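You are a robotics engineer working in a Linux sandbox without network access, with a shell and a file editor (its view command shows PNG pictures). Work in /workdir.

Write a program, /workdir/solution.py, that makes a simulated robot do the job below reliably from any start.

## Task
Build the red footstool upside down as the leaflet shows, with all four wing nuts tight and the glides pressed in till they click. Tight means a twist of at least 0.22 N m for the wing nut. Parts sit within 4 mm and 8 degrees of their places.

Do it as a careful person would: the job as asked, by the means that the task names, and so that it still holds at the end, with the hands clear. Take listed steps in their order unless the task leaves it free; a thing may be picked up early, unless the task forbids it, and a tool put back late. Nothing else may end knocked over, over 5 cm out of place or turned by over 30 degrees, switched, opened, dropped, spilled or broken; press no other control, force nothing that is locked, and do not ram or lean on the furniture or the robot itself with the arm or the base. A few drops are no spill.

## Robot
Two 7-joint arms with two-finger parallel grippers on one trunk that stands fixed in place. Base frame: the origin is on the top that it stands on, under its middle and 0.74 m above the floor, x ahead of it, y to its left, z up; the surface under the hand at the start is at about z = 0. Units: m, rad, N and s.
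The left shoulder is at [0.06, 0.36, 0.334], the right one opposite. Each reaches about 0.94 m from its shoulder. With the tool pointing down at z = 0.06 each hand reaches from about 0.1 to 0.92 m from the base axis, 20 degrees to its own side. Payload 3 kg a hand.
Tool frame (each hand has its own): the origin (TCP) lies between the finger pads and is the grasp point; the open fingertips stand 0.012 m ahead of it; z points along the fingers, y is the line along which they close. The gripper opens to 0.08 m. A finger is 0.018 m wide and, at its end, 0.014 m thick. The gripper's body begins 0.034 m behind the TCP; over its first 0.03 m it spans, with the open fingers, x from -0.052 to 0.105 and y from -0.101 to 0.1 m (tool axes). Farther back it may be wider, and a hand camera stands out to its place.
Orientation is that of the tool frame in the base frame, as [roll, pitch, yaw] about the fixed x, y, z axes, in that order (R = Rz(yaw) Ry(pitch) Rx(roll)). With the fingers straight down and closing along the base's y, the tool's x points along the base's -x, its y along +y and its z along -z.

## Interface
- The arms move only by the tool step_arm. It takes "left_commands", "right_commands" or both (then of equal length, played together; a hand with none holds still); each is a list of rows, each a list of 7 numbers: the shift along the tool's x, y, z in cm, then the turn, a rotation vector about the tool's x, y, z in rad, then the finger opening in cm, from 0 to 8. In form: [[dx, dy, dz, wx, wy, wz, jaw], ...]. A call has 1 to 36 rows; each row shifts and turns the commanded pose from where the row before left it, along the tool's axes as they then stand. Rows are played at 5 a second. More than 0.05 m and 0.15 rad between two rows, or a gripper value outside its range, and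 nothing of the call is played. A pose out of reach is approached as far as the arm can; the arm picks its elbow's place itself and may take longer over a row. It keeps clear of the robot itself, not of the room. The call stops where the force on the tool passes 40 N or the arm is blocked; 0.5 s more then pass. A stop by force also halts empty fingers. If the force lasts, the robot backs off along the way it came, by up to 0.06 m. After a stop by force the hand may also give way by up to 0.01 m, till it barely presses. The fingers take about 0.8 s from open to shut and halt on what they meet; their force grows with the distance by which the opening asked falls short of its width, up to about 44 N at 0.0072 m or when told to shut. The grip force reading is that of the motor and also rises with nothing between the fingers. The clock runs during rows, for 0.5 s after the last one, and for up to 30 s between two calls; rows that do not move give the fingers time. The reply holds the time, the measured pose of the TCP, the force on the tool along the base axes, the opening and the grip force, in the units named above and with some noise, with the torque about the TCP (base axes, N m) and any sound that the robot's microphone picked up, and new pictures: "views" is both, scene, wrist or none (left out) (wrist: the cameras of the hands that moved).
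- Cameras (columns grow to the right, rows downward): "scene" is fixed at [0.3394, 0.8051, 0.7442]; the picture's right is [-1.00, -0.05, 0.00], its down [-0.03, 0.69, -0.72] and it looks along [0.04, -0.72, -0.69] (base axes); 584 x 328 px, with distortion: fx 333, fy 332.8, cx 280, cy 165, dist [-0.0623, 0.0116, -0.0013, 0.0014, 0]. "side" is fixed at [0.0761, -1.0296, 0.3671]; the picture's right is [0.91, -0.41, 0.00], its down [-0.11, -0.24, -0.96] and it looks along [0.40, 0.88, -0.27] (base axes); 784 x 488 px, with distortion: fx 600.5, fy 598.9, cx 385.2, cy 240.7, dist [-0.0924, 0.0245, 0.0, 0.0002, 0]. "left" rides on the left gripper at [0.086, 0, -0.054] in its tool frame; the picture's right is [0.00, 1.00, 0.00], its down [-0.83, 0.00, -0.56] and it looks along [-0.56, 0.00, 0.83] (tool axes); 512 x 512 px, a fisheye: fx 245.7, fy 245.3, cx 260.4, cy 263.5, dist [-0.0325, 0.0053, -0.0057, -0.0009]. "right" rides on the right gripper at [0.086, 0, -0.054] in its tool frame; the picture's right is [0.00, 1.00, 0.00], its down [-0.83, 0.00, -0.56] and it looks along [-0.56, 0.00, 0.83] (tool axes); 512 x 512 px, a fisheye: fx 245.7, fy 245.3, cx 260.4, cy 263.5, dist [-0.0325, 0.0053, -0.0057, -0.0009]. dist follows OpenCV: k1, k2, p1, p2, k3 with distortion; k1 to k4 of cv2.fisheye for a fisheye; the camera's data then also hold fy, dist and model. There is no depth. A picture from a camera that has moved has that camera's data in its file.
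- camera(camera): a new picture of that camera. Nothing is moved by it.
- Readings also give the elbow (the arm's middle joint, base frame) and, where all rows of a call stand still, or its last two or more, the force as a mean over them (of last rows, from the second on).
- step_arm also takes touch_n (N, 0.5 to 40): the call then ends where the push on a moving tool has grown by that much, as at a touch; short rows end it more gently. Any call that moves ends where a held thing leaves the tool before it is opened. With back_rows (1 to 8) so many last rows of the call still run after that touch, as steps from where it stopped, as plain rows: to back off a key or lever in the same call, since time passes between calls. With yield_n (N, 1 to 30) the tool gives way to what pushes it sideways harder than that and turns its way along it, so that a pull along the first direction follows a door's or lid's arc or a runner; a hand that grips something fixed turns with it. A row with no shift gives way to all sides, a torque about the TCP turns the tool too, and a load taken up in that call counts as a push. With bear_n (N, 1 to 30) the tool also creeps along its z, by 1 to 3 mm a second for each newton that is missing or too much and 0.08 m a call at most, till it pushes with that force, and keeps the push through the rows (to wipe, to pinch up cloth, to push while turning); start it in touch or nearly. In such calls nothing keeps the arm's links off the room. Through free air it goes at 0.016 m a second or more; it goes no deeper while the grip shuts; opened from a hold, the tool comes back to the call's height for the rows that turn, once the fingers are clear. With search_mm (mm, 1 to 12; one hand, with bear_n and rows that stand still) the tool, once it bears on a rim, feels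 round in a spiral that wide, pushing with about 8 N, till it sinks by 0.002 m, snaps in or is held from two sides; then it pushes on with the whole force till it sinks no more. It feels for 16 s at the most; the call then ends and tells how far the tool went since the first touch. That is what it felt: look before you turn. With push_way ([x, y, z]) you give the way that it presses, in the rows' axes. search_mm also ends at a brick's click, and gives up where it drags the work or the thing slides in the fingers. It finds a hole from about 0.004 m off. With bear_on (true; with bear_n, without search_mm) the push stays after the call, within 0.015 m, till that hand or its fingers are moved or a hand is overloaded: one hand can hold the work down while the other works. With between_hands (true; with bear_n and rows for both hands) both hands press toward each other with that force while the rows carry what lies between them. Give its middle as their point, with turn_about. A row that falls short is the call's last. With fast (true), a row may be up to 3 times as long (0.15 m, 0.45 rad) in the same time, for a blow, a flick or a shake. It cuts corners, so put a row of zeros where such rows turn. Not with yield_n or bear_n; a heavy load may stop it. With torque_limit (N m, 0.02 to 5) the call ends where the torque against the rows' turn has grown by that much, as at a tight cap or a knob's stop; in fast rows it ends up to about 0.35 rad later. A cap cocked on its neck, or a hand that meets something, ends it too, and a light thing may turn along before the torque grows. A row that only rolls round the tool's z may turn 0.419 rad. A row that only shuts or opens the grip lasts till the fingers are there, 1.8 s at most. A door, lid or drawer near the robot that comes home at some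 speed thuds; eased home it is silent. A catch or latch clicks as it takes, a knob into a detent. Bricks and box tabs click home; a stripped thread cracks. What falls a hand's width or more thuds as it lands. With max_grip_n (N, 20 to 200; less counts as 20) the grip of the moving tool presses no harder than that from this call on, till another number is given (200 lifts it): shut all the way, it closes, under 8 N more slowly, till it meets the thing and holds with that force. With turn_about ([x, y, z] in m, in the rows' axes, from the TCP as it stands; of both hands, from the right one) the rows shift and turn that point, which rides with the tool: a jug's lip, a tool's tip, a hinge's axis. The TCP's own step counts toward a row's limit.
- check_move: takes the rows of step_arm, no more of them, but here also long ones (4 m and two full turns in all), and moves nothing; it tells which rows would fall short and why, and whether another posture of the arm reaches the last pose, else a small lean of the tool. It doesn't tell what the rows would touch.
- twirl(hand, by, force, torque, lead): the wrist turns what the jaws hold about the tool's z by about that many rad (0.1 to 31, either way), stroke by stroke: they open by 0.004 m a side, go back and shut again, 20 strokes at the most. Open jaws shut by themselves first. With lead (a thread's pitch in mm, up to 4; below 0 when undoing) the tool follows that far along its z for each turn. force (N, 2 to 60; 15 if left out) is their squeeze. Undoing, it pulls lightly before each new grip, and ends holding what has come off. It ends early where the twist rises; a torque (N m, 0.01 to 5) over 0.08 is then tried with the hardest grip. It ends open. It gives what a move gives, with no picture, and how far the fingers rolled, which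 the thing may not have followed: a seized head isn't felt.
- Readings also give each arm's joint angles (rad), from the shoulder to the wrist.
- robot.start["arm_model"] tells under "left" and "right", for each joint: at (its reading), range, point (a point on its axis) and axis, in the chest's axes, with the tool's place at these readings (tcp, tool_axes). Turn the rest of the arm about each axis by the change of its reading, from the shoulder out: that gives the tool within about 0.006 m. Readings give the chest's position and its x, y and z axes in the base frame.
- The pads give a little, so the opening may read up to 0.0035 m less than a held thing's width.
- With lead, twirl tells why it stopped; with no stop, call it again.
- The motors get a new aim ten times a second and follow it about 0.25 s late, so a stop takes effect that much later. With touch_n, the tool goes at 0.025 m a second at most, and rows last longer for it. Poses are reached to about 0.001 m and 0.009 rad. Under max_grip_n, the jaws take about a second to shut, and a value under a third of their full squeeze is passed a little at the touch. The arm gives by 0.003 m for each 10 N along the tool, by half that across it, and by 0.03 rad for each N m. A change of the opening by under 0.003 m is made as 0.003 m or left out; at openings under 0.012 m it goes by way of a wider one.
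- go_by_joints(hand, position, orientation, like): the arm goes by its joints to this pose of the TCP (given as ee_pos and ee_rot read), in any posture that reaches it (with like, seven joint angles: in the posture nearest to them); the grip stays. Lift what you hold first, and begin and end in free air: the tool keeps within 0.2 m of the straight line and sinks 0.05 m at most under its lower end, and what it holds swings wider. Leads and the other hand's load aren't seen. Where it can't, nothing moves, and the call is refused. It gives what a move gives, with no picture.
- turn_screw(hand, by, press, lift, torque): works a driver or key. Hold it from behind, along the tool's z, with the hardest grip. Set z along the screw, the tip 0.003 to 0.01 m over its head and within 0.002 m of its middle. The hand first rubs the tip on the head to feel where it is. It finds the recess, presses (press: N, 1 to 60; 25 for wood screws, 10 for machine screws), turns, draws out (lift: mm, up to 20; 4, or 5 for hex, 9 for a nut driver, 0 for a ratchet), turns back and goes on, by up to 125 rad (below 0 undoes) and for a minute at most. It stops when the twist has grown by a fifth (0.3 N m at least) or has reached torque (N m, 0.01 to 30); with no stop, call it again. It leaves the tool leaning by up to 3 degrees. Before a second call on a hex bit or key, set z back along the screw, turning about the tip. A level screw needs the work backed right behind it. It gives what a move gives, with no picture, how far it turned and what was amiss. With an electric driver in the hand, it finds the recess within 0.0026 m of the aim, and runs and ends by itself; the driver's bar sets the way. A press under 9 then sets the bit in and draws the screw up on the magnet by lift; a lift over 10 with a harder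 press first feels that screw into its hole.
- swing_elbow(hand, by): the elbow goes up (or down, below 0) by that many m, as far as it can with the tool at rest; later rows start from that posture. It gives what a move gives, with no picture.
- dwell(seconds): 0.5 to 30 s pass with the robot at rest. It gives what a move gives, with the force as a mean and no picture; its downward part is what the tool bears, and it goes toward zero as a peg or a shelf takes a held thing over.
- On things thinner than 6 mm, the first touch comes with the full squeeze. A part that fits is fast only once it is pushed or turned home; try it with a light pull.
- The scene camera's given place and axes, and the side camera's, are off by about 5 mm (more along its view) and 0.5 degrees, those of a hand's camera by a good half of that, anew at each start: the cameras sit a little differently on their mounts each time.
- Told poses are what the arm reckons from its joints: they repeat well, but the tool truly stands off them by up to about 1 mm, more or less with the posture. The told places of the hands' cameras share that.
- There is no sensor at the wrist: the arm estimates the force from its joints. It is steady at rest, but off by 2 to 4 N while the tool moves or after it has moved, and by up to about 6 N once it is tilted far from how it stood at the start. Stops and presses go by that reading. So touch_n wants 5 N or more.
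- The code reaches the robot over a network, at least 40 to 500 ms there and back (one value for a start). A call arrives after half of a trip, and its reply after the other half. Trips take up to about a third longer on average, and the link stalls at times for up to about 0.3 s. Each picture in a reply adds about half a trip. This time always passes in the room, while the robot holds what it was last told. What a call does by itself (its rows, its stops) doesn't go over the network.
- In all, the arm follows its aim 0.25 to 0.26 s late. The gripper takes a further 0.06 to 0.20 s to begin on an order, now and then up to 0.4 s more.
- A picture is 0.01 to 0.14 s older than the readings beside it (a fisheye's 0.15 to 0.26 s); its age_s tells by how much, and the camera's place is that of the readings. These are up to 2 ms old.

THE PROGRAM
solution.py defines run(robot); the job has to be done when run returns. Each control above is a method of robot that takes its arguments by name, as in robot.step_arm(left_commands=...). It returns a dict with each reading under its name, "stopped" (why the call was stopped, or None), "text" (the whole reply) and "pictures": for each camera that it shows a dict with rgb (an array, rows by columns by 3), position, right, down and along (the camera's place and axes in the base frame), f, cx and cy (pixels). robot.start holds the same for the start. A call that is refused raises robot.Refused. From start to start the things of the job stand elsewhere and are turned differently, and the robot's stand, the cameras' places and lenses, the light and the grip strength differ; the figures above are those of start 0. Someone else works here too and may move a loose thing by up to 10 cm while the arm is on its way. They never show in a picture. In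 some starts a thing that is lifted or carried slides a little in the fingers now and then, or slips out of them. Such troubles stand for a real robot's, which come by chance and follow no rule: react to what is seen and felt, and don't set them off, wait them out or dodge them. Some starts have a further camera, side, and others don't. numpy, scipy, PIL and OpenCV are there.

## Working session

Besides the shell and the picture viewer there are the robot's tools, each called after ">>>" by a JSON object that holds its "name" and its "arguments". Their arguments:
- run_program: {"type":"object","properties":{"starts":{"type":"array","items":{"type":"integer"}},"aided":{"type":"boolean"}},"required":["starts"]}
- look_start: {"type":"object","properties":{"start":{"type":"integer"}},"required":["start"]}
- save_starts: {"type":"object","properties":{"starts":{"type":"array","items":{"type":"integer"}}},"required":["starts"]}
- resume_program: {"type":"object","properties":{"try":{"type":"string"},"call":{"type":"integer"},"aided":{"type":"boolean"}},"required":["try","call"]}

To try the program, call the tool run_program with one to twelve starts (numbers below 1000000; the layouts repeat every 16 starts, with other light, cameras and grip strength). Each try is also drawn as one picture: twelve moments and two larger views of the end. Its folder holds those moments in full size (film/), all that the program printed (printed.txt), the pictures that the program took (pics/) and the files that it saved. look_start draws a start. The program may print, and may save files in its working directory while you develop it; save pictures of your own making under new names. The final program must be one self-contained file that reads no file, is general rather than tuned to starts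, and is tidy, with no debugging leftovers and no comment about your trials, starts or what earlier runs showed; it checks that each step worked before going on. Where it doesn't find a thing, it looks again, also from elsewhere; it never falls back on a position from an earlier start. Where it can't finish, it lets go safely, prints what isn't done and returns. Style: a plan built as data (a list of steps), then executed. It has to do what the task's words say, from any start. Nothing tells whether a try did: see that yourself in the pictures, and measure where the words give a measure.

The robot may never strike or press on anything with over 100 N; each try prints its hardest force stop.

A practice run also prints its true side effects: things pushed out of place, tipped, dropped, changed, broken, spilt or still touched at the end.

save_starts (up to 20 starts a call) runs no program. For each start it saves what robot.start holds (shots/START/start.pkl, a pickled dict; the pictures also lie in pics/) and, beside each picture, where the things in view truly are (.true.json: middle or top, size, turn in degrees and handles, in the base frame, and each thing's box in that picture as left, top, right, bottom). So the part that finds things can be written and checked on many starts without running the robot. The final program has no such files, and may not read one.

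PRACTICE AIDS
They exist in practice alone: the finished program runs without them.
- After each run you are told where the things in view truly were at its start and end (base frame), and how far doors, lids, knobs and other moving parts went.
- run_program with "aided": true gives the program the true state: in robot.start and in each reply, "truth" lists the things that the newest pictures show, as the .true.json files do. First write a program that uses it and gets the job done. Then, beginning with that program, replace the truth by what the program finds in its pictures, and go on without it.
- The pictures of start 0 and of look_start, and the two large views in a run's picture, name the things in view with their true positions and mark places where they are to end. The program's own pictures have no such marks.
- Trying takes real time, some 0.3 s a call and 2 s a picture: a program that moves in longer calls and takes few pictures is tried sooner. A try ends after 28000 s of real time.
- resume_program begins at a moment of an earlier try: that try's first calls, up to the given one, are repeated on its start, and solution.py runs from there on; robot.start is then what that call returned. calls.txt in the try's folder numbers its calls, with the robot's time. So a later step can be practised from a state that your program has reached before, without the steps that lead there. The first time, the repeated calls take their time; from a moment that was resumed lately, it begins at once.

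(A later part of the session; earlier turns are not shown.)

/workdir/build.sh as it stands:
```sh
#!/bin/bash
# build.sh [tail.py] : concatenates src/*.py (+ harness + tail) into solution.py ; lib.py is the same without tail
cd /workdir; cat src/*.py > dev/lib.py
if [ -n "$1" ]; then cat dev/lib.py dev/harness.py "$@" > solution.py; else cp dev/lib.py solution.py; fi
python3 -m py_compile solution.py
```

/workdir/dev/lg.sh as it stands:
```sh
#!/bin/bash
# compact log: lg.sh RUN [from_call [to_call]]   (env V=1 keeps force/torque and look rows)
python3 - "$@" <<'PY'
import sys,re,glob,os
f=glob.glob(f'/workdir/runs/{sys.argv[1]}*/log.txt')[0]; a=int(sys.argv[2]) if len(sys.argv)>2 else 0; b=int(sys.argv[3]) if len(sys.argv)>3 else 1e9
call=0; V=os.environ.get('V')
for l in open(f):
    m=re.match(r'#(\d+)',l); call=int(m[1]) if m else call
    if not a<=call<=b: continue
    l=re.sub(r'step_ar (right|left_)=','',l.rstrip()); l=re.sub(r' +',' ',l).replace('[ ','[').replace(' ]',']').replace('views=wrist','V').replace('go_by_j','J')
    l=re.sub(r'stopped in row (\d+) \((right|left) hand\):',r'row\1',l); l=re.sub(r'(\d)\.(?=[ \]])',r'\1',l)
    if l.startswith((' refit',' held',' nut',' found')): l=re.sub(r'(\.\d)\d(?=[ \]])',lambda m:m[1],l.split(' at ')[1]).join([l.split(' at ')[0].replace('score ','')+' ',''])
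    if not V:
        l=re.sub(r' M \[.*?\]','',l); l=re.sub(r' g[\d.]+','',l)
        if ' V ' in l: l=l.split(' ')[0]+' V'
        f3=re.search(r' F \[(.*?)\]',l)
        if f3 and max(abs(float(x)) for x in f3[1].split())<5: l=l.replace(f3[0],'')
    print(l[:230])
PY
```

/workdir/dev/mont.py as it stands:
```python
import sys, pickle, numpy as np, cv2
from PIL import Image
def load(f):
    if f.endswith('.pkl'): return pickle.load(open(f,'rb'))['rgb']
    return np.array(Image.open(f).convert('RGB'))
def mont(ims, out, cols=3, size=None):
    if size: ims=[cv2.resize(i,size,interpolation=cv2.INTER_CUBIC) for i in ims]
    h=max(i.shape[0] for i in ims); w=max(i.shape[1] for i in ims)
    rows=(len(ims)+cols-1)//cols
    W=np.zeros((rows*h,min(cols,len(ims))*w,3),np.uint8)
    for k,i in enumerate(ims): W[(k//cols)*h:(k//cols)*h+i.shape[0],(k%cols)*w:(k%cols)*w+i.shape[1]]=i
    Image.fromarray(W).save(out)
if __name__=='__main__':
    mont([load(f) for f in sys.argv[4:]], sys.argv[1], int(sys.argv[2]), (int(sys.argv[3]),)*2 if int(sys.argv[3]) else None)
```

>>> {"name": "run_program", "arguments": {"starts": [14,5]}}

```text
start 14: the program ran to its end; ended at 5552 s after 3315 calls; force stops 0; side effects: none; picture: runs/031_start14/film.png
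truly, at the start (base frame, m): padded footstool top middle [0.372, 0.005, 0.069], turned -89.0 degrees; turned leg middle [0.609, 0.327, 0.089], turned -161.0 degrees; turned leg middle [0.469, 0.434, 0.089], turned -169.0 degrees; turned leg middle [0.191, 0.445, 0.089], turned -25.0 degrees; turned leg middle [0.534, 0.182, 0.089], turned 85.0 degrees; long rail middle [0.448, -0.252, 0.024], turned -86.0 degrees; long rail middle [0.594, -0.323, 0.024], turned 127.0 degrees; notched rail middle [0.381, -0.293, 0.024], turned 107.0 degrees; notched rail middle [0.464, -0.419, 0.024], turned -63.0 degrees; long cleat middle [0.293, -0.279, 0.006], turned -101.0 degrees; short cleat middle [0.147, -0.157, 0.006], turned 84.0 degrees; wing nut middle [0.186, 0.263, 0.01], turned 135.0 degrees; wing nut middle [0.217, 0.011, 0.01], turned 76.0 degrees; wing nut middle [0.087, 0.128, 0.01], turned -35.0 degrees; wing nut middle [0.271, 0.453, 0.01], turned 169.0 degrees; floor glide middle [0.292, 0.52, 0.011], turned 50.0 degrees
truly, at the end (base frame, m): padded footstool top middle [0.346, 0.0, 0.069], turned -88.0 degrees; turned leg middle [0.416, 0.112, 0.144], turned -178.0 degrees; turned leg middle [0.425, -0.106, 0.144], turned 92.0 degrees; turned leg middle [0.267, 0.108, 0.144], turned -88.0 degrees; turned leg middle [0.275, -0.112, 0.144], turned 2.0 degrees; long rail middle [0.419, 0.003, 0.092], turned 92.0 degrees; long rail middle [0.272, -0.001, 0.092], turned 92.0 degrees; notched rail middle [0.35, -0.108, 0.092], turned -178.0 degrees; notched rail middle [0.342, 0.11, 0.092], turned -178.0 degrees; long cleat middle [0.347, 0.0, 0.11], turned -88.0 degrees; short cleat middle [0.347, 0.001, 0.122], turned -178.0 degrees; wing nut middle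 [0.386, 0.002, 0.138], turned -20.0 degrees; wing nut middle [0.306, -0.001, 0.144], turned -89.0 degrees; wing nut middle [0.343, 0.058, 0.126], turned -70.0 degrees; wing nut middle [0.348, -0.058, 0.126], turned 150.0 degrees; floor glide middle [0.292, 0.52, 0.011], turned 50.0 degrees
slide the long rails into the slots: the long rail does not go in
start the wing nuts on the studs: the stool is not where it was
start the wing nuts on the studs: the left arm finds no free path
start the wing nuts on the studs: the left arm finds no free path
start the wing nuts on the studs: the left arm finds no free path
start the wing nuts on the studs: the left arm finds no free path
tighten the wing nuts: the stool is not where it was
tighten the wing nuts: the wing nut does not get tight
tighten the wing nuts: the stool is not where it was
tighten the wing nuts: the wing nut is not to be seen on its stud
tighten the wing nuts: the wing nut does not get tight
tighten the wing nuts: the wing nut does not get tight
tighten the wing nuts: the wing nut does not get tight
tighten the wing nuts: the wing nut does not get tight
tighten the wing nuts: the stool is not where it was
FAILED tighten the wing nuts

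start 5: the program ran to its end; ended at 783 s after 324 calls; force stops 0; side effects: none; picture: runs/031_start5/film.png
truly, at the start (base frame, m): padded footstool top middle [0.358, -0.02, 0.069], turned -90.0 degrees; turned leg middle [0.245, 0.23, 0.027], turned 147.0 degrees; turned leg middle [0.558, 0.239, 0.089], turned -169.0 degrees; turned leg middle [0.55, 0.356, 0.089], turned 90.0 degrees; turned leg middle [0.425, 0.416, 0.089], turned 99.0 degrees; long rail middle [0.471, -0.303, 0.024], turned 136.0 degrees; long rail middle [0.532, -0.113, 0.024], turned -97.0 degrees; notched rail middle [0.319, -0.313, 0.024], turned -58.0 degrees; notched rail middle [0.667, -0.319, 0.024], turned -135.0 degrees; long cleat middle [0.374, -0.475, 0.006], turned 16.0 degrees; short cleat middle [0.151, -0.218, 0.006], turned -58.0 degrees; wing nut middle [0.205, -0.092, 0.01], turned 83.0 degrees; wing nut middle [0.144, 0.104, 0.01], turned -56.0 degrees; wing nut middle [0.202, 0.129, 0.01], turned 66.0 degrees; wing nut middle [0.291, 0.448, 0.01], turned 157.0 degrees; floor glide middle [0.214, 0.349, 0.011], turned 103.0 degrees
truly, at the end (base frame, m): padded footstool top middle [0.358, -0.02, 0.069], turned -90.0 degrees; turned leg middle [0.433, 0.09, 0.144], turned 179.0 degrees; turned leg middle [0.283, 0.09, 0.144], turned -93.0 degrees; turned leg middle [0.282, -0.13, 0.144], turned 0.0 degrees; turned leg middle [0.432, -0.13, 0.144], turned 90.0 degrees; long rail middle [0.433, -0.021, 0.092], turned -90.0 degrees; long rail middle [0.282, -0.021, 0.092], turned 90.0 degrees; notched rail middle [0.319, -0.313, 0.024], turned -58.0 degrees; notched rail middle [0.356, -0.13, 0.092], turned 0.0 degrees; long cleat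 middle [0.374, -0.475, 0.006], turned 16.0 degrees; short cleat middle [0.151, -0.218, 0.006], turned -58.0 degrees; wing nut middle [0.205, -0.092, 0.01], turned 83.0 degrees; wing nut middle [0.144, 0.104, 0.01], turned -56.0 degrees; wing nut middle [0.202, 0.129, 0.01], turned 66.0 degrees; wing nut middle [0.291, 0.448, 0.01], turned 157.0 degrees; floor glide middle [0.214, 0.349, 0.011], turned 103.0 degrees
slide the long rails into the slots: the long rail slipped out of the fingers
slide the notched rails into the slots, notch up: no notched rail can be brought to its place
slide the notched rails into the slots, notch up: no notched rail can be brought to its place
slide the notched rails into the slots, notch up: no notched rail can be brought to its place
slide the notched rails into the slots, notch up: no notched rail can be brought to its place
slide the notched rails into the slots, notch up: no notched rail can be brought to its place
slide the notched rails into the slots, notch up: no notched rail can be brought to its place
slide the notched rails into the slots, notch up: no notched rail can be brought to its place
slide the notched rails into the slots, notch up: no notched rail can be brought to its place
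slide the notched rails into the slots, notch up: no notched rail can be brought to its place
FAILED slide the notched rails into the slots, notch up
```

```bash
cd /workdir; grep -nE "^(--|!!|==)|SLID|wiggle.*False" runs/031_start14/log.txt | cut -c1-170 | head -120
```

```text
70:== saved s0_1 at call 35, cpu 16
71:-- choose leg: l0.6 x0 z152 p-0 w24 from [535. 182.  -0.] to [ 299. -106.   55.] (0.1s)
105:== saved s1_1 at call 56, cpu 17
106:-- choose leg: l0.5 x0 z152 p-0 w24 from [610. 327.  -0.] to [447. 116.  55.] (0.1s)
139:== saved s1_2 at call 76, cpu 19
140:-- choose leg: l0.4 x0 z152 p-0 w24 from [470. 434.  -0.] to [ 449. -103.   56.] (0.1s)
159:  SLID [ 5.01 -0.33  5.42] [-0.3  -0.88 -1.88]
161:-- choose leg: l0.2 x3 z158 p1 w24 held to [ 450. -104.   55.] (0.1s)
179:== saved s1_3 at call 98, cpu 20
180:-- choose leg: l3.2 x0 z152 p50 w24 from [192. 446.  -0.] to [297. 114.  55.] (3.9s)
199:  SLID [-2.8   0.19  1.87] [-0.07 -0.14  0.54]
220:== saved s1_4 at call 122, cpu 25
221:-- choose long rail: r2.0 x15 z30 p-0 w16 d25 from [ 594. -324.   -0.] to [298.   5.  68.] (1.1s)
267:-- choose long rail: r1.7 x-15 z30 p-0 w16 d25 from [ 448. -252.    0.] to [297.   4.  68.] (1.0s)
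299:  wiggle 49.5 False ends [-93.61   0.4   48.35  93.39   0.25  48.  ]
309:  wiggle 49.5 False ends [-93.11  -0.29  48.17  93.89  -0.33  48.06]
319:  wiggle 49.5 False ends [-94.01   1.64  47.75  92.98   1.15  49.01]
330:  wiggle 49.5 False ends [-93.55  -0.88  47.82  93.45  -1.01  47.82]
340:  wiggle 49.5 False ends [-93.55   1.41  47.5   93.45   0.96  49.04]
350:  wiggle 49.5 False ends [-92.48  -0.64  47.86  94.52  -0.53  48.07]
360:  wiggle 49.5 False ends [-94.97  -1.33  48.11  92.03  -0.07  48.58]
370:  wiggle 49.5 False ends [-92.85   1.06  46.82  94.14   0.17  48.78]
380:  wiggle 49.5 False ends [-93.26   2.39  47.96  93.73   3.36  47.8 ]
391:  wiggle 49.5 False ends [-95.91   0.6   47.07  91.08   1.35  48.39]
401:  wiggle 49.5 False ends [-93.87  -1.67  48.3   93.13  -1.03  48.28]
411:  wiggle 49.5 False ends [-91.85   1.11  47.98  95.14  -0.11  48.64]
426:!! TROUBLE the long rail does not go in < dev_run carry_out action set_in insert
427:-- review [ 585.1 -329.2  102.5]
437:-- choose long rail: r1.6 x-15 z30 p-0 w16 d25 from [ 600. -329.    0.] to [446.   7.  68.] (1.0s)
479:-- choose long rail: r1.9 x22 z41 p-0 w16 from [446.   7.  74.] to [447.   6.  68.] (1.2s)
500:  SLID [-1.38  0.34  9.85] [ 0.42 -5.2  -0.16]
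502:-- choose long rail: r0.9 x23 z50 p7 w17 held to [447.   6.  68.] (0.2s)
530:== saved s2_1 at call 324, cpu 47
531:-- choose long rail: r2.0 x-22 z41 p-0 w16 from [296.   3.  75.] to [297.   5.  68.] (0.6s)
542:== saved s2_2 at call 332, cpu 49
543:-- choose notched rail: r2.8 x-36 z51 p10 w16 d32 from [ 463. -419.   -0.] to [371. 116.  68.] (7.5s)
586:== saved s3_1 at call 361, cpu 59
587:-- choose notched rail: r4.3 x-40 z51 p10 w16 d32 from [ 380. -293.    0.] to [ 374. -105.   68.] (5.4s)
627:== saved s3_2 at call 387, cpu 66
628:-- choose long cleat: l1.4 x-20 z13 p-0 w24 from [ 292. -278.    0.] to [372.   5. 104.] (0.4s)
673:== saved s4_1 at call 418, cpu 68
674:-- choose short cleat: l0.5 x0 z13 p-0 w24 from [ 147. -157.    0.] to [373.   6. 116.] (0.1s)
712:== saved s5_1 at call 444, cpu 70
713:-- choose wing nut: r2.3 x0 z13 p-0 w14 from [187. 263.   0.] to [413.   6. 134.] (0.8s)
749:== saved s6_1 at call 470, cpu 72
750:-- choose wing nut: r2.6 x0 z14 p-10 w14 from [ 87. 129.  -0.] to [371.  63. 122.] (2.1s)
784:== saved s6_2 at call 494, cpu 77
785:-- choose wing nut: r2.4 x0 z16 p-15 w35 from [217.  12.   0.] to [331.   5. 134.] (3.8s)
856:!! TROUBLE the stool is not where it was < action set_in insert sight see_base
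860:-- review [331.8   6.  157.4]
872:-- choose wing nut: r0.3 x-1 z14 p-16 w35 held to [331.   4. 134.] (0.1s)
891:== saved s6_3 at call 568, cpu 91
892:-- choose wing nut: l3.5 x0 z16 p30 w14 from [272. 453.  -0.] to [373. -53. 122.] (4.5s)
907:!! TROUBLE the left arm finds no free path < action set_in take travel follow_path
908:-- review [280.1 465.  174.3]
920:-- choose wing nut: l3.0 x0 z15 p-20 w14 from [271. 453.  -0.] to [373. -53. 122.] (2.3s)
930:!! TROUBLE the left arm finds no free path < action set_in take travel follow_path
931:-- review [336.4 434.7 183.6]
944:-- choose wing nut: l3.0 x0 z15 p-20 w14 from [271. 453.  -0.] to [373. -53. 122.] (1.9s)
954:!! TROUBLE the left arm finds no free path < action set_in take travel follow_path
955:-- review [273.8 444.  131.1]
973:!! TROUBLE the left arm finds no free path < review look_around look_from travel follow_path
974:-- review [274.3 582.4 319.7]
985:-- choose wing nut: l3.3 x0 z16 p30 w14 from [271. 453.  -0.] to [373. -53. 122.] (1.8s)
1016:== saved s6_4 at call 650, cpu 108
1019:-- prepare l0.0 y-179 p7 n12 (1.7s)
1075:-- prepare l0.0 y171 p0 n4 (0.5s)
1109:-- prepare l2.8 y-99 p-10 n2 (4.7s)
1120:!! TROUBLE the stool is not where it was < close_in <lambda> _see_nut see_nut see_base
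1123:-- review [374.7 -52.8 170.1]
1134:-- prepare l0.0 y-179 p7 n12 (1.9s)
1161:-- prepare l2.1 y76 p20 n3 (4.5s)
1192:-- prepare l2.1 y76 p20 n3 (3.8s)
1228:-- prepare r2.1 y79 p20 n3 (4.8s)
1251:== saved s7_1 at call 827, cpu 139
1254:-- prepare r0.0 y-179 p7 n12 (0.2s)
1299:-- prepare r1.1 y-102 p20 n3 (1.8s)
1331:-- prepare r1.0 y154 p-0 n4 (2.7s)
1363:-- prepare r1.0 y153 p0 n4 (2.6s)
1395:-- prepare r1.0 y154 p0 n4 (2.0s)
1429:-- prepare r0.0 y-179 p7 n12 (0.2s)
1453:-- prepare r1.0 y158 p-0 n4 (2.6s)
1486:-- prepare r1.0 y155 p-0 n4 (2.1s)
1519:-- prepare r1.0 y154 p-0 n4 (2.7s)
1552:-- prepare r1.0 y156 p0 n4 (2.1s)
1585:-- prepare r0.0 y179 p7 n12 (0.2s)
1610:-- prepare r1.0 y153 p-0 n4 (2.9s)
1642:-- prepare r1.0 y-10 p-0 n4 (1.6s)
1675:-- prepare r1.9 y-91 p20 n2 (3.8s)
1703:-- prepare r1.8 y159 p-0 n3 (4.1s)
1731:!! TROUBLE the wing nut does not get tight < run dev_run carry_out action tighten
1732:-- review [378.9  62.8 259. ]
1745:-- prepare r0.0 y179 p7 n12 (0.3s)
1770:-- prepare r1.0 y157 p0 n4 (2.4s)
1803:-- prepare r1.8 y158 p0 n3 (4.8s)
1833:-- prepare r1.0 y158 p0 n4 (2.9s)
1866:-- prepare r1.0 y153 p-0 n4 (3.0s)
1900:-- prepare r0.0 y180 p7 n12 (0.3s)
1925:-- prepare r1.0 y155 p-0 n4 (1.8s)
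1957:-- prepare r1.0 y155 p-0 n4 (2.4s)
1990:-- prepare r1.0 y154 p-0 n4 (3.3s)
2023:-- prepare r1.0 y-11 p-0 n4 (2.7s)
2057:-- prepare r0.0 y-179 p7 n12 (0.3s)
2082:-- prepare r1.8 y88 p-10 n2 (4.4s)
2092:!! TROUBLE the stool is not where it was < close_in <lambda> _see_nut see_nut see_base
2095:-- review [367.   64.5 170.1]
2107:-- prepare r0.0 y-180 p7 n12 (0.3s)
2128:!! TROUBLE the wing nut is not to be seen on its stud < tighten spin_down <lambda> _see_nut see_nut
2132:-- review [385.7  79.4 169.1]
2142:-- prepare r0.0 y0 p7 n12 (1.8s)
2170:-- prepare r1.9 y-103 p20 n3 (4.8s)
2201:-- prepare r1.0 y158 p-0 n4 (3.3s)
2234:-- prepare r1.0 y157 p0 n4 (2.0s)
2266:-- prepare r1.0 y156 p-0 n4 (2.3s)
2301:-- prepare r0.0 y0 p7 n12 (0.9s)
2326:-- prepare r1.0 y154 p0 n4 (2.7s)
2358:-- prepare r1.0 y157 p0 n4 (3.1s)
2392:-- prepare r1.0 y156 p0 n4 (2.0s)
2425:-- prepare r1.0 y157 p0 n4 (2.3s)
2459:-- prepare r0.0 y176 p7 n12 (0.3s)
```

```bash
cd /workdir; grep -nE "^(--|!!|==)|SLID|wiggle.*False|found" runs/031_start5/log.txt | cut -c1-170 | sed -n 20,70p
```

```text
65:  found glide score 0.71 at [214.97 349.94  -0.  ] yaw -139.9 tilt 0.0 moved [0. 0. 0.] [0. 0. 0.]
66:  found glide score 0.67 at [355.76 401.22   0.01] yaw 161.3 tilt 0.0 moved [0. 0. 0.] [0. 0. 0.]
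92:== saved s0_1 at call 44, cpu 18
93:-- choose leg: r2.9 x0 z100 p60 w27 from [172. 278.  20.] to [434.  90.  55.] (0.2s)
126:== saved s1_1 at call 64, cpu 20
127:-- choose leg: r0.8 x0 z152 p-0 w24 from [559. 239.  -0.] to [282.  90.  55.] (0.1s)
160:== saved s1_2 at call 84, cpu 22
161:-- choose leg: l0.8 x0 z152 p-0 w24 from [551. 357.  -0.] to [ 283. -130.   56.] (0.1s)
186:  SLID [-0.14 -0.19  0.08] [-0.05 -0.36 -2.2 ]
201:== saved s1_3 at call 110, cpu 25
202:-- choose leg: l0.7 x0 z152 p-0 w24 from [426. 416.  -0.] to [ 434. -130.   55.] (0.1s)
223:  SLID [ 1.08 -0.38  5.93] [ 0.24 -0.89 -1.38]
225:-- choose leg: l0.2 x1 z158 p1 w24 held to [ 434. -130.   55.] (0.0s)
243:== saved s1_4 at call 134, cpu 27
244:-- choose long rail: r2.1 x-15 z30 p-0 w16 d25 from [ 472. -303.    0.] to [434. -19.  68.] (1.5s)
290:== saved s2_1 at call 166, cpu 30
291:-- choose long rail: r8.0 x-43 z47 p50 w16 from [ 533. -114.   -0.] SPOT tilt0 to [ 600. -250.    0.] (14.1s)
303:!! TROUBLE the long rail slipped out of the fingers < rise reach move play check_hold
305:-- review [ 527.  -157.6  103.2]
317:  found long rail score 0.74 at [ 533.76 -117.9    -0.02] yaw -97.8 tilt 0.0 moved [0. 0. 0.] [0. 0. 0.]
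319:-- choose long rail: r7.4 x43 z47 p50 w16 from [ 534. -118.   -0.] SPOT tilt0 to [ 600. -250.    0.] (14.1s)
343:-- choose long rail: r1.2 x22 z41 p-0 w16 from [ 601. -251.    0.] to [283. -20.  68.] (0.6s)
385:== saved s2_2 at call 231, cpu 63
386:-- choose notched rail: r3.1 x-36 z51 p10 w16 d32 from [ 667. -320.   -0.] to [ 358. -130.   69.] (6.5s)
429:== saved s3_1 at call 260, cpu 71
430:!! TROUBLE no notched rail can be brought to its place < action set_in <lambda> _choose choose
431:-- review [ 321.  -130.5  299.6]
443:!! TROUBLE no notched rail can be brought to its place < action set_in <lambda> _choose choose
444:-- review [ 336.7 -157.9  239.7]
456:!! TROUBLE no notched rail can be brought to its place < action set_in <lambda> _choose choose
457:-- review [ 364.2 -142.4  239.5]
469:!! TROUBLE no notched rail can be brought to its place < action set_in <lambda> _choose choose
470:-- review [ 379.7 -169.3  240.1]
481:!! TROUBLE no notched rail can be brought to its place < action set_in <lambda> _choose choose
482:-- review [ 352.6 -185.3  240.3]
493:!! TROUBLE no notched rail can be brought to its place < action set_in <lambda> _choose choose
494:-- review [ 337.  -158.1  240. ]
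507:!! TROUBLE no notched rail can be brought to its place < action set_in <lambda> _choose choose
508:-- review [ 336.9 -189.8  240.3]
519:!! TROUBLE no notched rail can be brought to its place < action set_in <lambda> _choose choose
520:-- review [ 363.9 -173.8  239.4]
534:!! TROUBLE no notched rail can be brought to its place < action set_in <lambda> _choose choose
535:== saved failed at call 316, cpu 221
536:-- review [ 379.7 -201.   240. ]
```

```bash
cd /workdir; dev/lg.sh 031_start14 136 152; echo ...;  dev/lg.sh 031_start14 280 332
```

```text
#136 V
 held long rail 0.82 [592.0 -324.2 72.3] yaw 126.3 tilt 0.7 moved [0.1 0.5 -0.1] [0.5 0.0 0.0]
#137 t260.3 r J p [571.9 -279.8 139.6] w15.9
#138 t261.7 r J p [517.6 -140.8 304.6] w15.9
#139 t263.9 r J p [296.8 19.4 285.7] w15.9
#140 V
 held long rail 0.77 [297 4.3 255.3] yaw 90.5 tilt 0.7 moved [-0.0 -0.0 0.0] [-0.0 -0.1 0.1]
 refit top 0.91 [371.7 4.9 -0.1] yaw -89.3 tilt 0.2 moved [0.4 -1 -0.1] [0.0 -0.1 -0.0]
#141 t265.8 r 1 p [297 19.5 285] w15.9
#142 t271.9 r 27 touch=10 p [296.3 18.3 155.1] w15.9
#143 V
 held long rail 0.57 [295.8 3.0 125.8] yaw 90.5 tilt 0.4 moved [0.1 0.2 -0.4] [0.2 0.1 -0.0]
 refit top 0.76 [370.9 5.3 0.2] yaw -89.3 tilt 0.1 moved [-0.4 -0.7 0.2] [0.0 -0.0 -0.0]
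#144 t274.0 r 1 touch=10 p [295.9 18.7 151.3] w15.9
#145 t274.8 r 1 touch=10 p [296.9 19.6 151.2] w15.9
#146 t282.1 r 33 touch=14 p [296.5 19.5 141.5] w15.6
#147 V
 held long rail 0.55 [295.9 4.2 111.6] yaw 90.9 tilt 0.3 moved [-0.0 -0.1 0.3] [-0.1 0.1 0.0]
 wiggle 49.5 True ends [93.85 0.39 43.69 -93.15 -0.48 43.25]
#148 t284.0 r 1 touch=10 p [296.4 19.5 141.5] w15.6
#149 t291.2 r 33 touch=14 p [296 20.4 132.1] w15.6
#150 V
 held long rail 0.62 [295.7 5.4 102] yaw 90.9 tilt 0.3 moved [-0.0 -0.2 0.0] [-0.3 0.0 -0.0]
 wiggle 39.5 True ends [92.66 0.12 33.21 -94.34 -0.49 34.38]
#151 t294.1 r 6 touch=8 p [296.3 20 123.6] w15.6
#152 t295.6 r 1 p [296.3 20 123.5] w24.6
...
#280 t541.2 r 1 touch=10 p [446.3 22.6 151.9] w15.9
#281 t548.4 r 33 touch=14 p [447.2 22.8 141.6] w15.9
#282 V
 held long rail 0.52 [446.4 7.7 111.1] yaw -89.4 tilt 0.9 moved [-0.0 0.2 0.1] [0.3 -0.9 0.3]
 wiggle 49.5 True ends [-93.96 -0 44.67 93.02 -0.21 41.69]
#283 t550.4 r 1 touch=10 p [447.3 23 141.4] w15.9
#284 t551.2 r 1 touch=10 p [447.5 23 142] w15.6
#285 t558.4 r 33 touch=14 p [447.1 22.8 131.6] w15.6
#286 V
 held long rail 0.53 [446.4 7.0 101.6] yaw -89.0 tilt 0.6 moved [0.0 -0.2 -0.1] [-0.2 -0.1 -0.0]
 wiggle 39.5 True ends [-93.29 -0.71 33.41 93.71 0.44 34.03]
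#287 t561.3 r 6 touch=8 p [446.7 22.9 123.6] w15.6
#288 t562.5 r 1 p [446.9 23 123.5] w24.6
#289 t565.3 r 11 p [447.1 23.8 286.9] w24.6
#290 t566.1 r 1 p [447.2 23.4 284.7] w24.6
#291 V
 refit top 0.94 [371.6 5.2 -0.1] yaw -89.4 tilt 0.0 moved [1.0 0.0 -0.1] [-0.0 -0.0 -0.0]
 refit long rail 0.68 [446.2 6.8 73.8] yaw -89.0 tilt 1.7 moved [-1.4 -0.4 6.0] [0.0 -1.6 0.3]
-- choose long rail: r1.9 x22 z41 p-0 w16 from [446 7 74] to [447 6 68] (1.2s)
#292 t569.6 r 1 p [447.2 23.2 284.7] w31.7
#293 t572.9 r J p [478.2 -28.5 359.7] w31.7
#294 t575.1 r J p [446.4 -14.1 180.1] w31.7
#295 V
 refit long rail 0.55 [447.0 6.4 74.5] yaw -89.0 tilt 1.0 moved [0.8 1.0 0.6] [-0.3 0.8 -0.0]
#296 t578.3 r 7 touch=10 p [447.4 -14.5 146.2] w31.7
#297 V
 refit long rail 0.72 [447.1 8.1 70.7] yaw -89.1 tilt 1.1 moved [-1.0 0.2 -3.8] [-0.1 1.8 -0.0]
#298 t581.4 r 7 touch=10 p [448.2 -15 111.8] w31.7
#299 t582.4 r 1 p [448.2 -15 111.7] w15.6
#300 t584.0 r 5 p [448.2 -15.2 180.7] w15.6
#301 V
 held long rail 0.65 [447.7 5.8 138.4] yaw -89.4 tilt 1.2 moved [-0.9 0.2 1.4] [0.3 -1.7 0.2]
#302 t596.1 r J p [571.2 32.3 330.6] w15.6
#303 t598.7 r J p [499.5 -292.9 266] w15.6
#304 t601.2 r J p [513.7 -270.7 192.9] w15.6
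#305 t603.9 r J p [533.1 -170 405.4] w15.6
#306 t606.7 r J p [446.5 -16.2 288.6] w15.6
#307 V
 held long rail 0.47 [446.6 0.5 237.0] yaw -89.1 tilt 7.1 moved [-1.0 0.3 9.4] [0.4 -5.1 -0.1]
 SLID [-1.38 0.34 9.85] [0.42 -5.2 -0.16]
 refit top 0.78 [371.8 5.4 0.0] yaw -89.4 tilt 0.0 moved [-0.1 0.1 0.0] [0.0 0 -0.0]
-- choose long rail: r0.9 x23 z50 p7 w17 held to [447 6 68] (0.2s)
#308 t611.4 r J p [517.5 -86.1 463.7] w15.6
#309 t613.8 r J p [447.9 29.1 297.5] w15.6
#310 V
 held long rail 0.77 [447.3 5.5 248.0] yaw 90.3 tilt 0.5 moved [0.4 0.1 -0.1] [0.1 -0.4 0.1]
 refit top 0.96 [371.9 5.3 -0.1] yaw -89.3 tilt 0.1 moved [-0.0 0.1 -0.1] [0.0 -0.0 0.1]
#311 t615.8 r 1 p [448 29.9 297.1] w15.6
#312 t621.4 r 25 touch=10 p [448.8 28.7 173.9] w15.6
#313 t622.2 r 1 touch=10 p [447.4 29.9 174.2] w15.6
#314 V
 held long rail 0.69 [446.7 6.7 125.6] yaw 90.8 tilt 0.6 moved [-0.6 -0.0 -0.8] [-0.1 0.4 -0.0]
 refit top 0.85 [371.7 6.2 0.1] yaw -89.4 tilt 0.1 moved [-1.0 -0.1 0.1] [-0.0 -0.1 -0.0]
#315 t624.3 r 1 touch=10 p [446.8 29.8 170.1] w15.6
#316 t631.5 r 33 touch=14 p [447 30 160] w15.6
#317 V
 held long rail 0.73 [446.3 7.3 111.4] yaw 90.7 tilt 0.3 moved [0.0 -0.0 -0.4] [-0.0 -0.2 -0.0]
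 wiggle 49.5 True ends [93.36 -0.32 42.65 -93.63 -0.59 43.94]
#318 t633.4 r 1 touch=10 p [447 30.1 159.5] w15.6
#319 t640.6 r 33 touch=14 p [446.4 30.1 148.8] w15.6
#320 V
 held long rail 0.73 [445.8 7.2 101.1] yaw 90.7 tilt 0.3 moved [0.0 0.2 -0.2] [0.2 -0.1 0.0]
 wiggle 39.5 True ends [93.44 -0.82 32.88 -93.56 -1.09 33.24]
#321 t647.1 r 25 touch=8 p [446.4 30.4 117.2] w15.6 row24 TOUCH
#322 t648.7 r 1 p [446.4 30.4 117.1] w24.6
#323 t651.7 r 12 p [446.9 30.7 297.5] w24.6
#324 V
 refit top 0.96 [371.9 5.4 -0.1] yaw -89.3 tilt 0.1 moved [0.6 0.1 -0.1] [-0.0 -0.0 0.0]
 refit long rail 0.75 [445.3 6.4 68.5] yaw 90.8 tilt 0.7 moved [0.1 1.8 0.6] [-0.6 0.0 0.1]
== saved s2_1 at call 324, cpu 47
-- choose long rail: r2.0 x-22 z41 p-0 w16 from [296 3 75] to [297 5 68] (0.6s)
#325 t654.5 r 1 p [446.9 30.7 297.2] w31.5
#326 t658.3 r J p [452.2 230.4 400] w31.5
#327 t660.3 r J p [306.6 -8.4 233.8] w31.5
#328 t662.2 r J p [296.3 -17.1 183.6] w31.5
#329 V
 refit long rail 0.52 [297.5 2.6 75.2] yaw 90.9 tilt 2.8 moved [-0.3 -2.0 -0.0] [0.8 -1.0 -0.0]
#330 t665.6 r 8 touch=10 p [298.1 -17.5 147] w31.5
#331 V
 refit long rail 0.59 [297.7 4.4 71.1] yaw 90.9 tilt 1.0 moved [0.9 -0.3 -4.0] [0.1 -2.4 -0.0]
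#332 t667.9 r 3 p [298.4 -18.1 183.8] w31.5
== saved s2_2 at call 332, cpu 49
-- choose notched rail: r2.8 x-36 z51 p10 w16 d32 from [463 -419 -0] to [371 116 68] (7.5s)
```

```bash
cd /workdir; cat dev/vv.py dev/ck.py; sed -n 1,60p dev/dv.py; free -m
```

```text
import sys; sys.path.insert(0,'/workdir/dev')
from dv import *
BY={s.name:s for s in vars(lib).values() if isinstance(s,Shape)}
def loadv(run,call,lenses=None):
    import glob
    d,shift,gains,width,hand,bodies=pickle.load(open(glob.glob(f'/workdir/runs/{run}*/v{call}.pkl')[0],'rb'))
    v=View.__new__(View); vars(v).update(d); v.lens=Lens(shift,gains) if lenses is None else lenses.setdefault(hand,Lens(shift,gains))
    v.hand=Solids(p for p in hand_solids(width).pieces if p[0][0,3]<0.03).moved(v.tool); v.develop(); v.side=hand; v.width=width
    bs=[Body(BY[n],T) for n,T,h,b in bodies]
    for b,(n,T,h,bu) in zip(bs,bodies): b.held,b.built=h,bu
    return v,bs
if __name__=='__main__':
    # vv.py run zoom overlay(0/1) calls...   (call or call:x:y:size crop)
    run,zoom,ov=sys.argv[1],float(sys.argv[2]),int(sys.argv[3]); ims=[]
    for c in sys.argv[4:]:
        c=c.split(':'); v,bs=loadv(run,c[0]); z=zoom if len(c)==1 else zoom*512/int(c[3])
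        im=draw(v,bs if ov else [],zoom=z)
        if len(c)>1: x,y,s=(int(float(k)*z) for k in c[1:]); im=im[max(0,y-s//2):y+s//2,max(0,x-s//2):x+s//2]
        cv2.putText(im,c[0],(3,14),0,0.5,(255,255,0)); ims.append(im)
    mont(ims,'/workdir/pics/tmp.png',min(len(ims),3 if len(ims)!=4 else 2))
import sys; sys.path.insert(0,'/workdir/dev')
from dv import *
import glob
SHAPES = {k: v for k, v in vars(lib).items() if isinstance(v, Shape)}
SHAPES.update({f'{k}{i}': s for k, v in list(vars(lib).items()) if k.endswith('_SEATS') for i, s in enumerate(v)})
def ck(run,name):
    class U(pickle.Unpickler):
        def persistent_load(s, k): return None if k == 'robot' else vars(lib)[k[6:]] if k.startswith('class ') else SHAPES[k]
    calls,shop,extra=U(open(glob.glob(f'/workdir/runs/{run}*/{name}.pkl')[0],'rb')).load()
    for a in shop.arms: vars(a).setdefault('aim', a.T); vars(a).setdefault('refused', [])
    return shop
import sys, pickle, json, time, types, numpy as np, cv2
sys.path.insert(0, '/workdir/dev')
from lib import *
import lib
from mont import mont
np.set_printoptions(precision=3, suppress=True, linewidth=200)
SH = {'padded footstool top': TOP, 'turned leg': LEG, 'long rail': LONG_RAIL, 'notched rail': NOTCHED_RAIL, 'long cleat': LONG_CLEAT, 'short cleat': SHORT_CLEAT, 'wing nut': NUT, 'floor glide': GLIDE}
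def truth(n): return json.load(open(f'/workdir/shots/{n % 16}/pics/000_scene.true.json'))['things']
BASES = np.concatenate([BASE_BALLS + (0.06, s * 0.36, 0, 0) for s in (1, -1)])
def survey(n):
    lenses = {h: Lens() for h in HANDS}
    views = [View(p, lenses[h], T, 0.08, BASES) for h, T, p in pickle.load(open(f'/workdir/data/survey{n}.pkl', 'rb'))]
    balance(views[:5]); balance(views[5:])
    return views, lenses
def draw(view, bodies, around=None, size=60, zoom=8, others=None):
    if around is None: x0, y0, w = 0, 0, 512
    else:
        c = view.project(np.array(around)); x0, y0, w = int(c[0] - size), int(c[1] - size), 2 * size
    M = np.array([[zoom, 0, -x0 * zoom + (zoom - 1) / 2], [0, zoom, -y0 * zoom + (zoom - 1) / 2]], float)
    im = cv2.warpAffine(view.rgb, M, (int(w * zoom), int(w * zoom)), flags=cv2.INTER_CUBIC)
    for b in bodies:
        t = Trace(b, view, bodies if others is None else others, 3)
        for p, rim in zip(t.pixels @ M[:, :2].T + M[:, 2], t.rim):
            cv2.circle(im, (int(p[0] * 16), int(p[1] * 16)), int(16 * (1.4 if zoom > 3 else 0.7)), (0, 255, 255) if rim else (0, 255, 0), -1, cv2.LINE_AA, 4)
    return im
               total        used        free      shared  buff/cache   available
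Mem:            3984         369        3117          13         729        3615
Swap:              0           0           0
```

```bash
cd /workdir; ./build.sh; python3 dev/vv.py 031_start14 1.25 1 291 295 297 286
```

```text
(no output)
```

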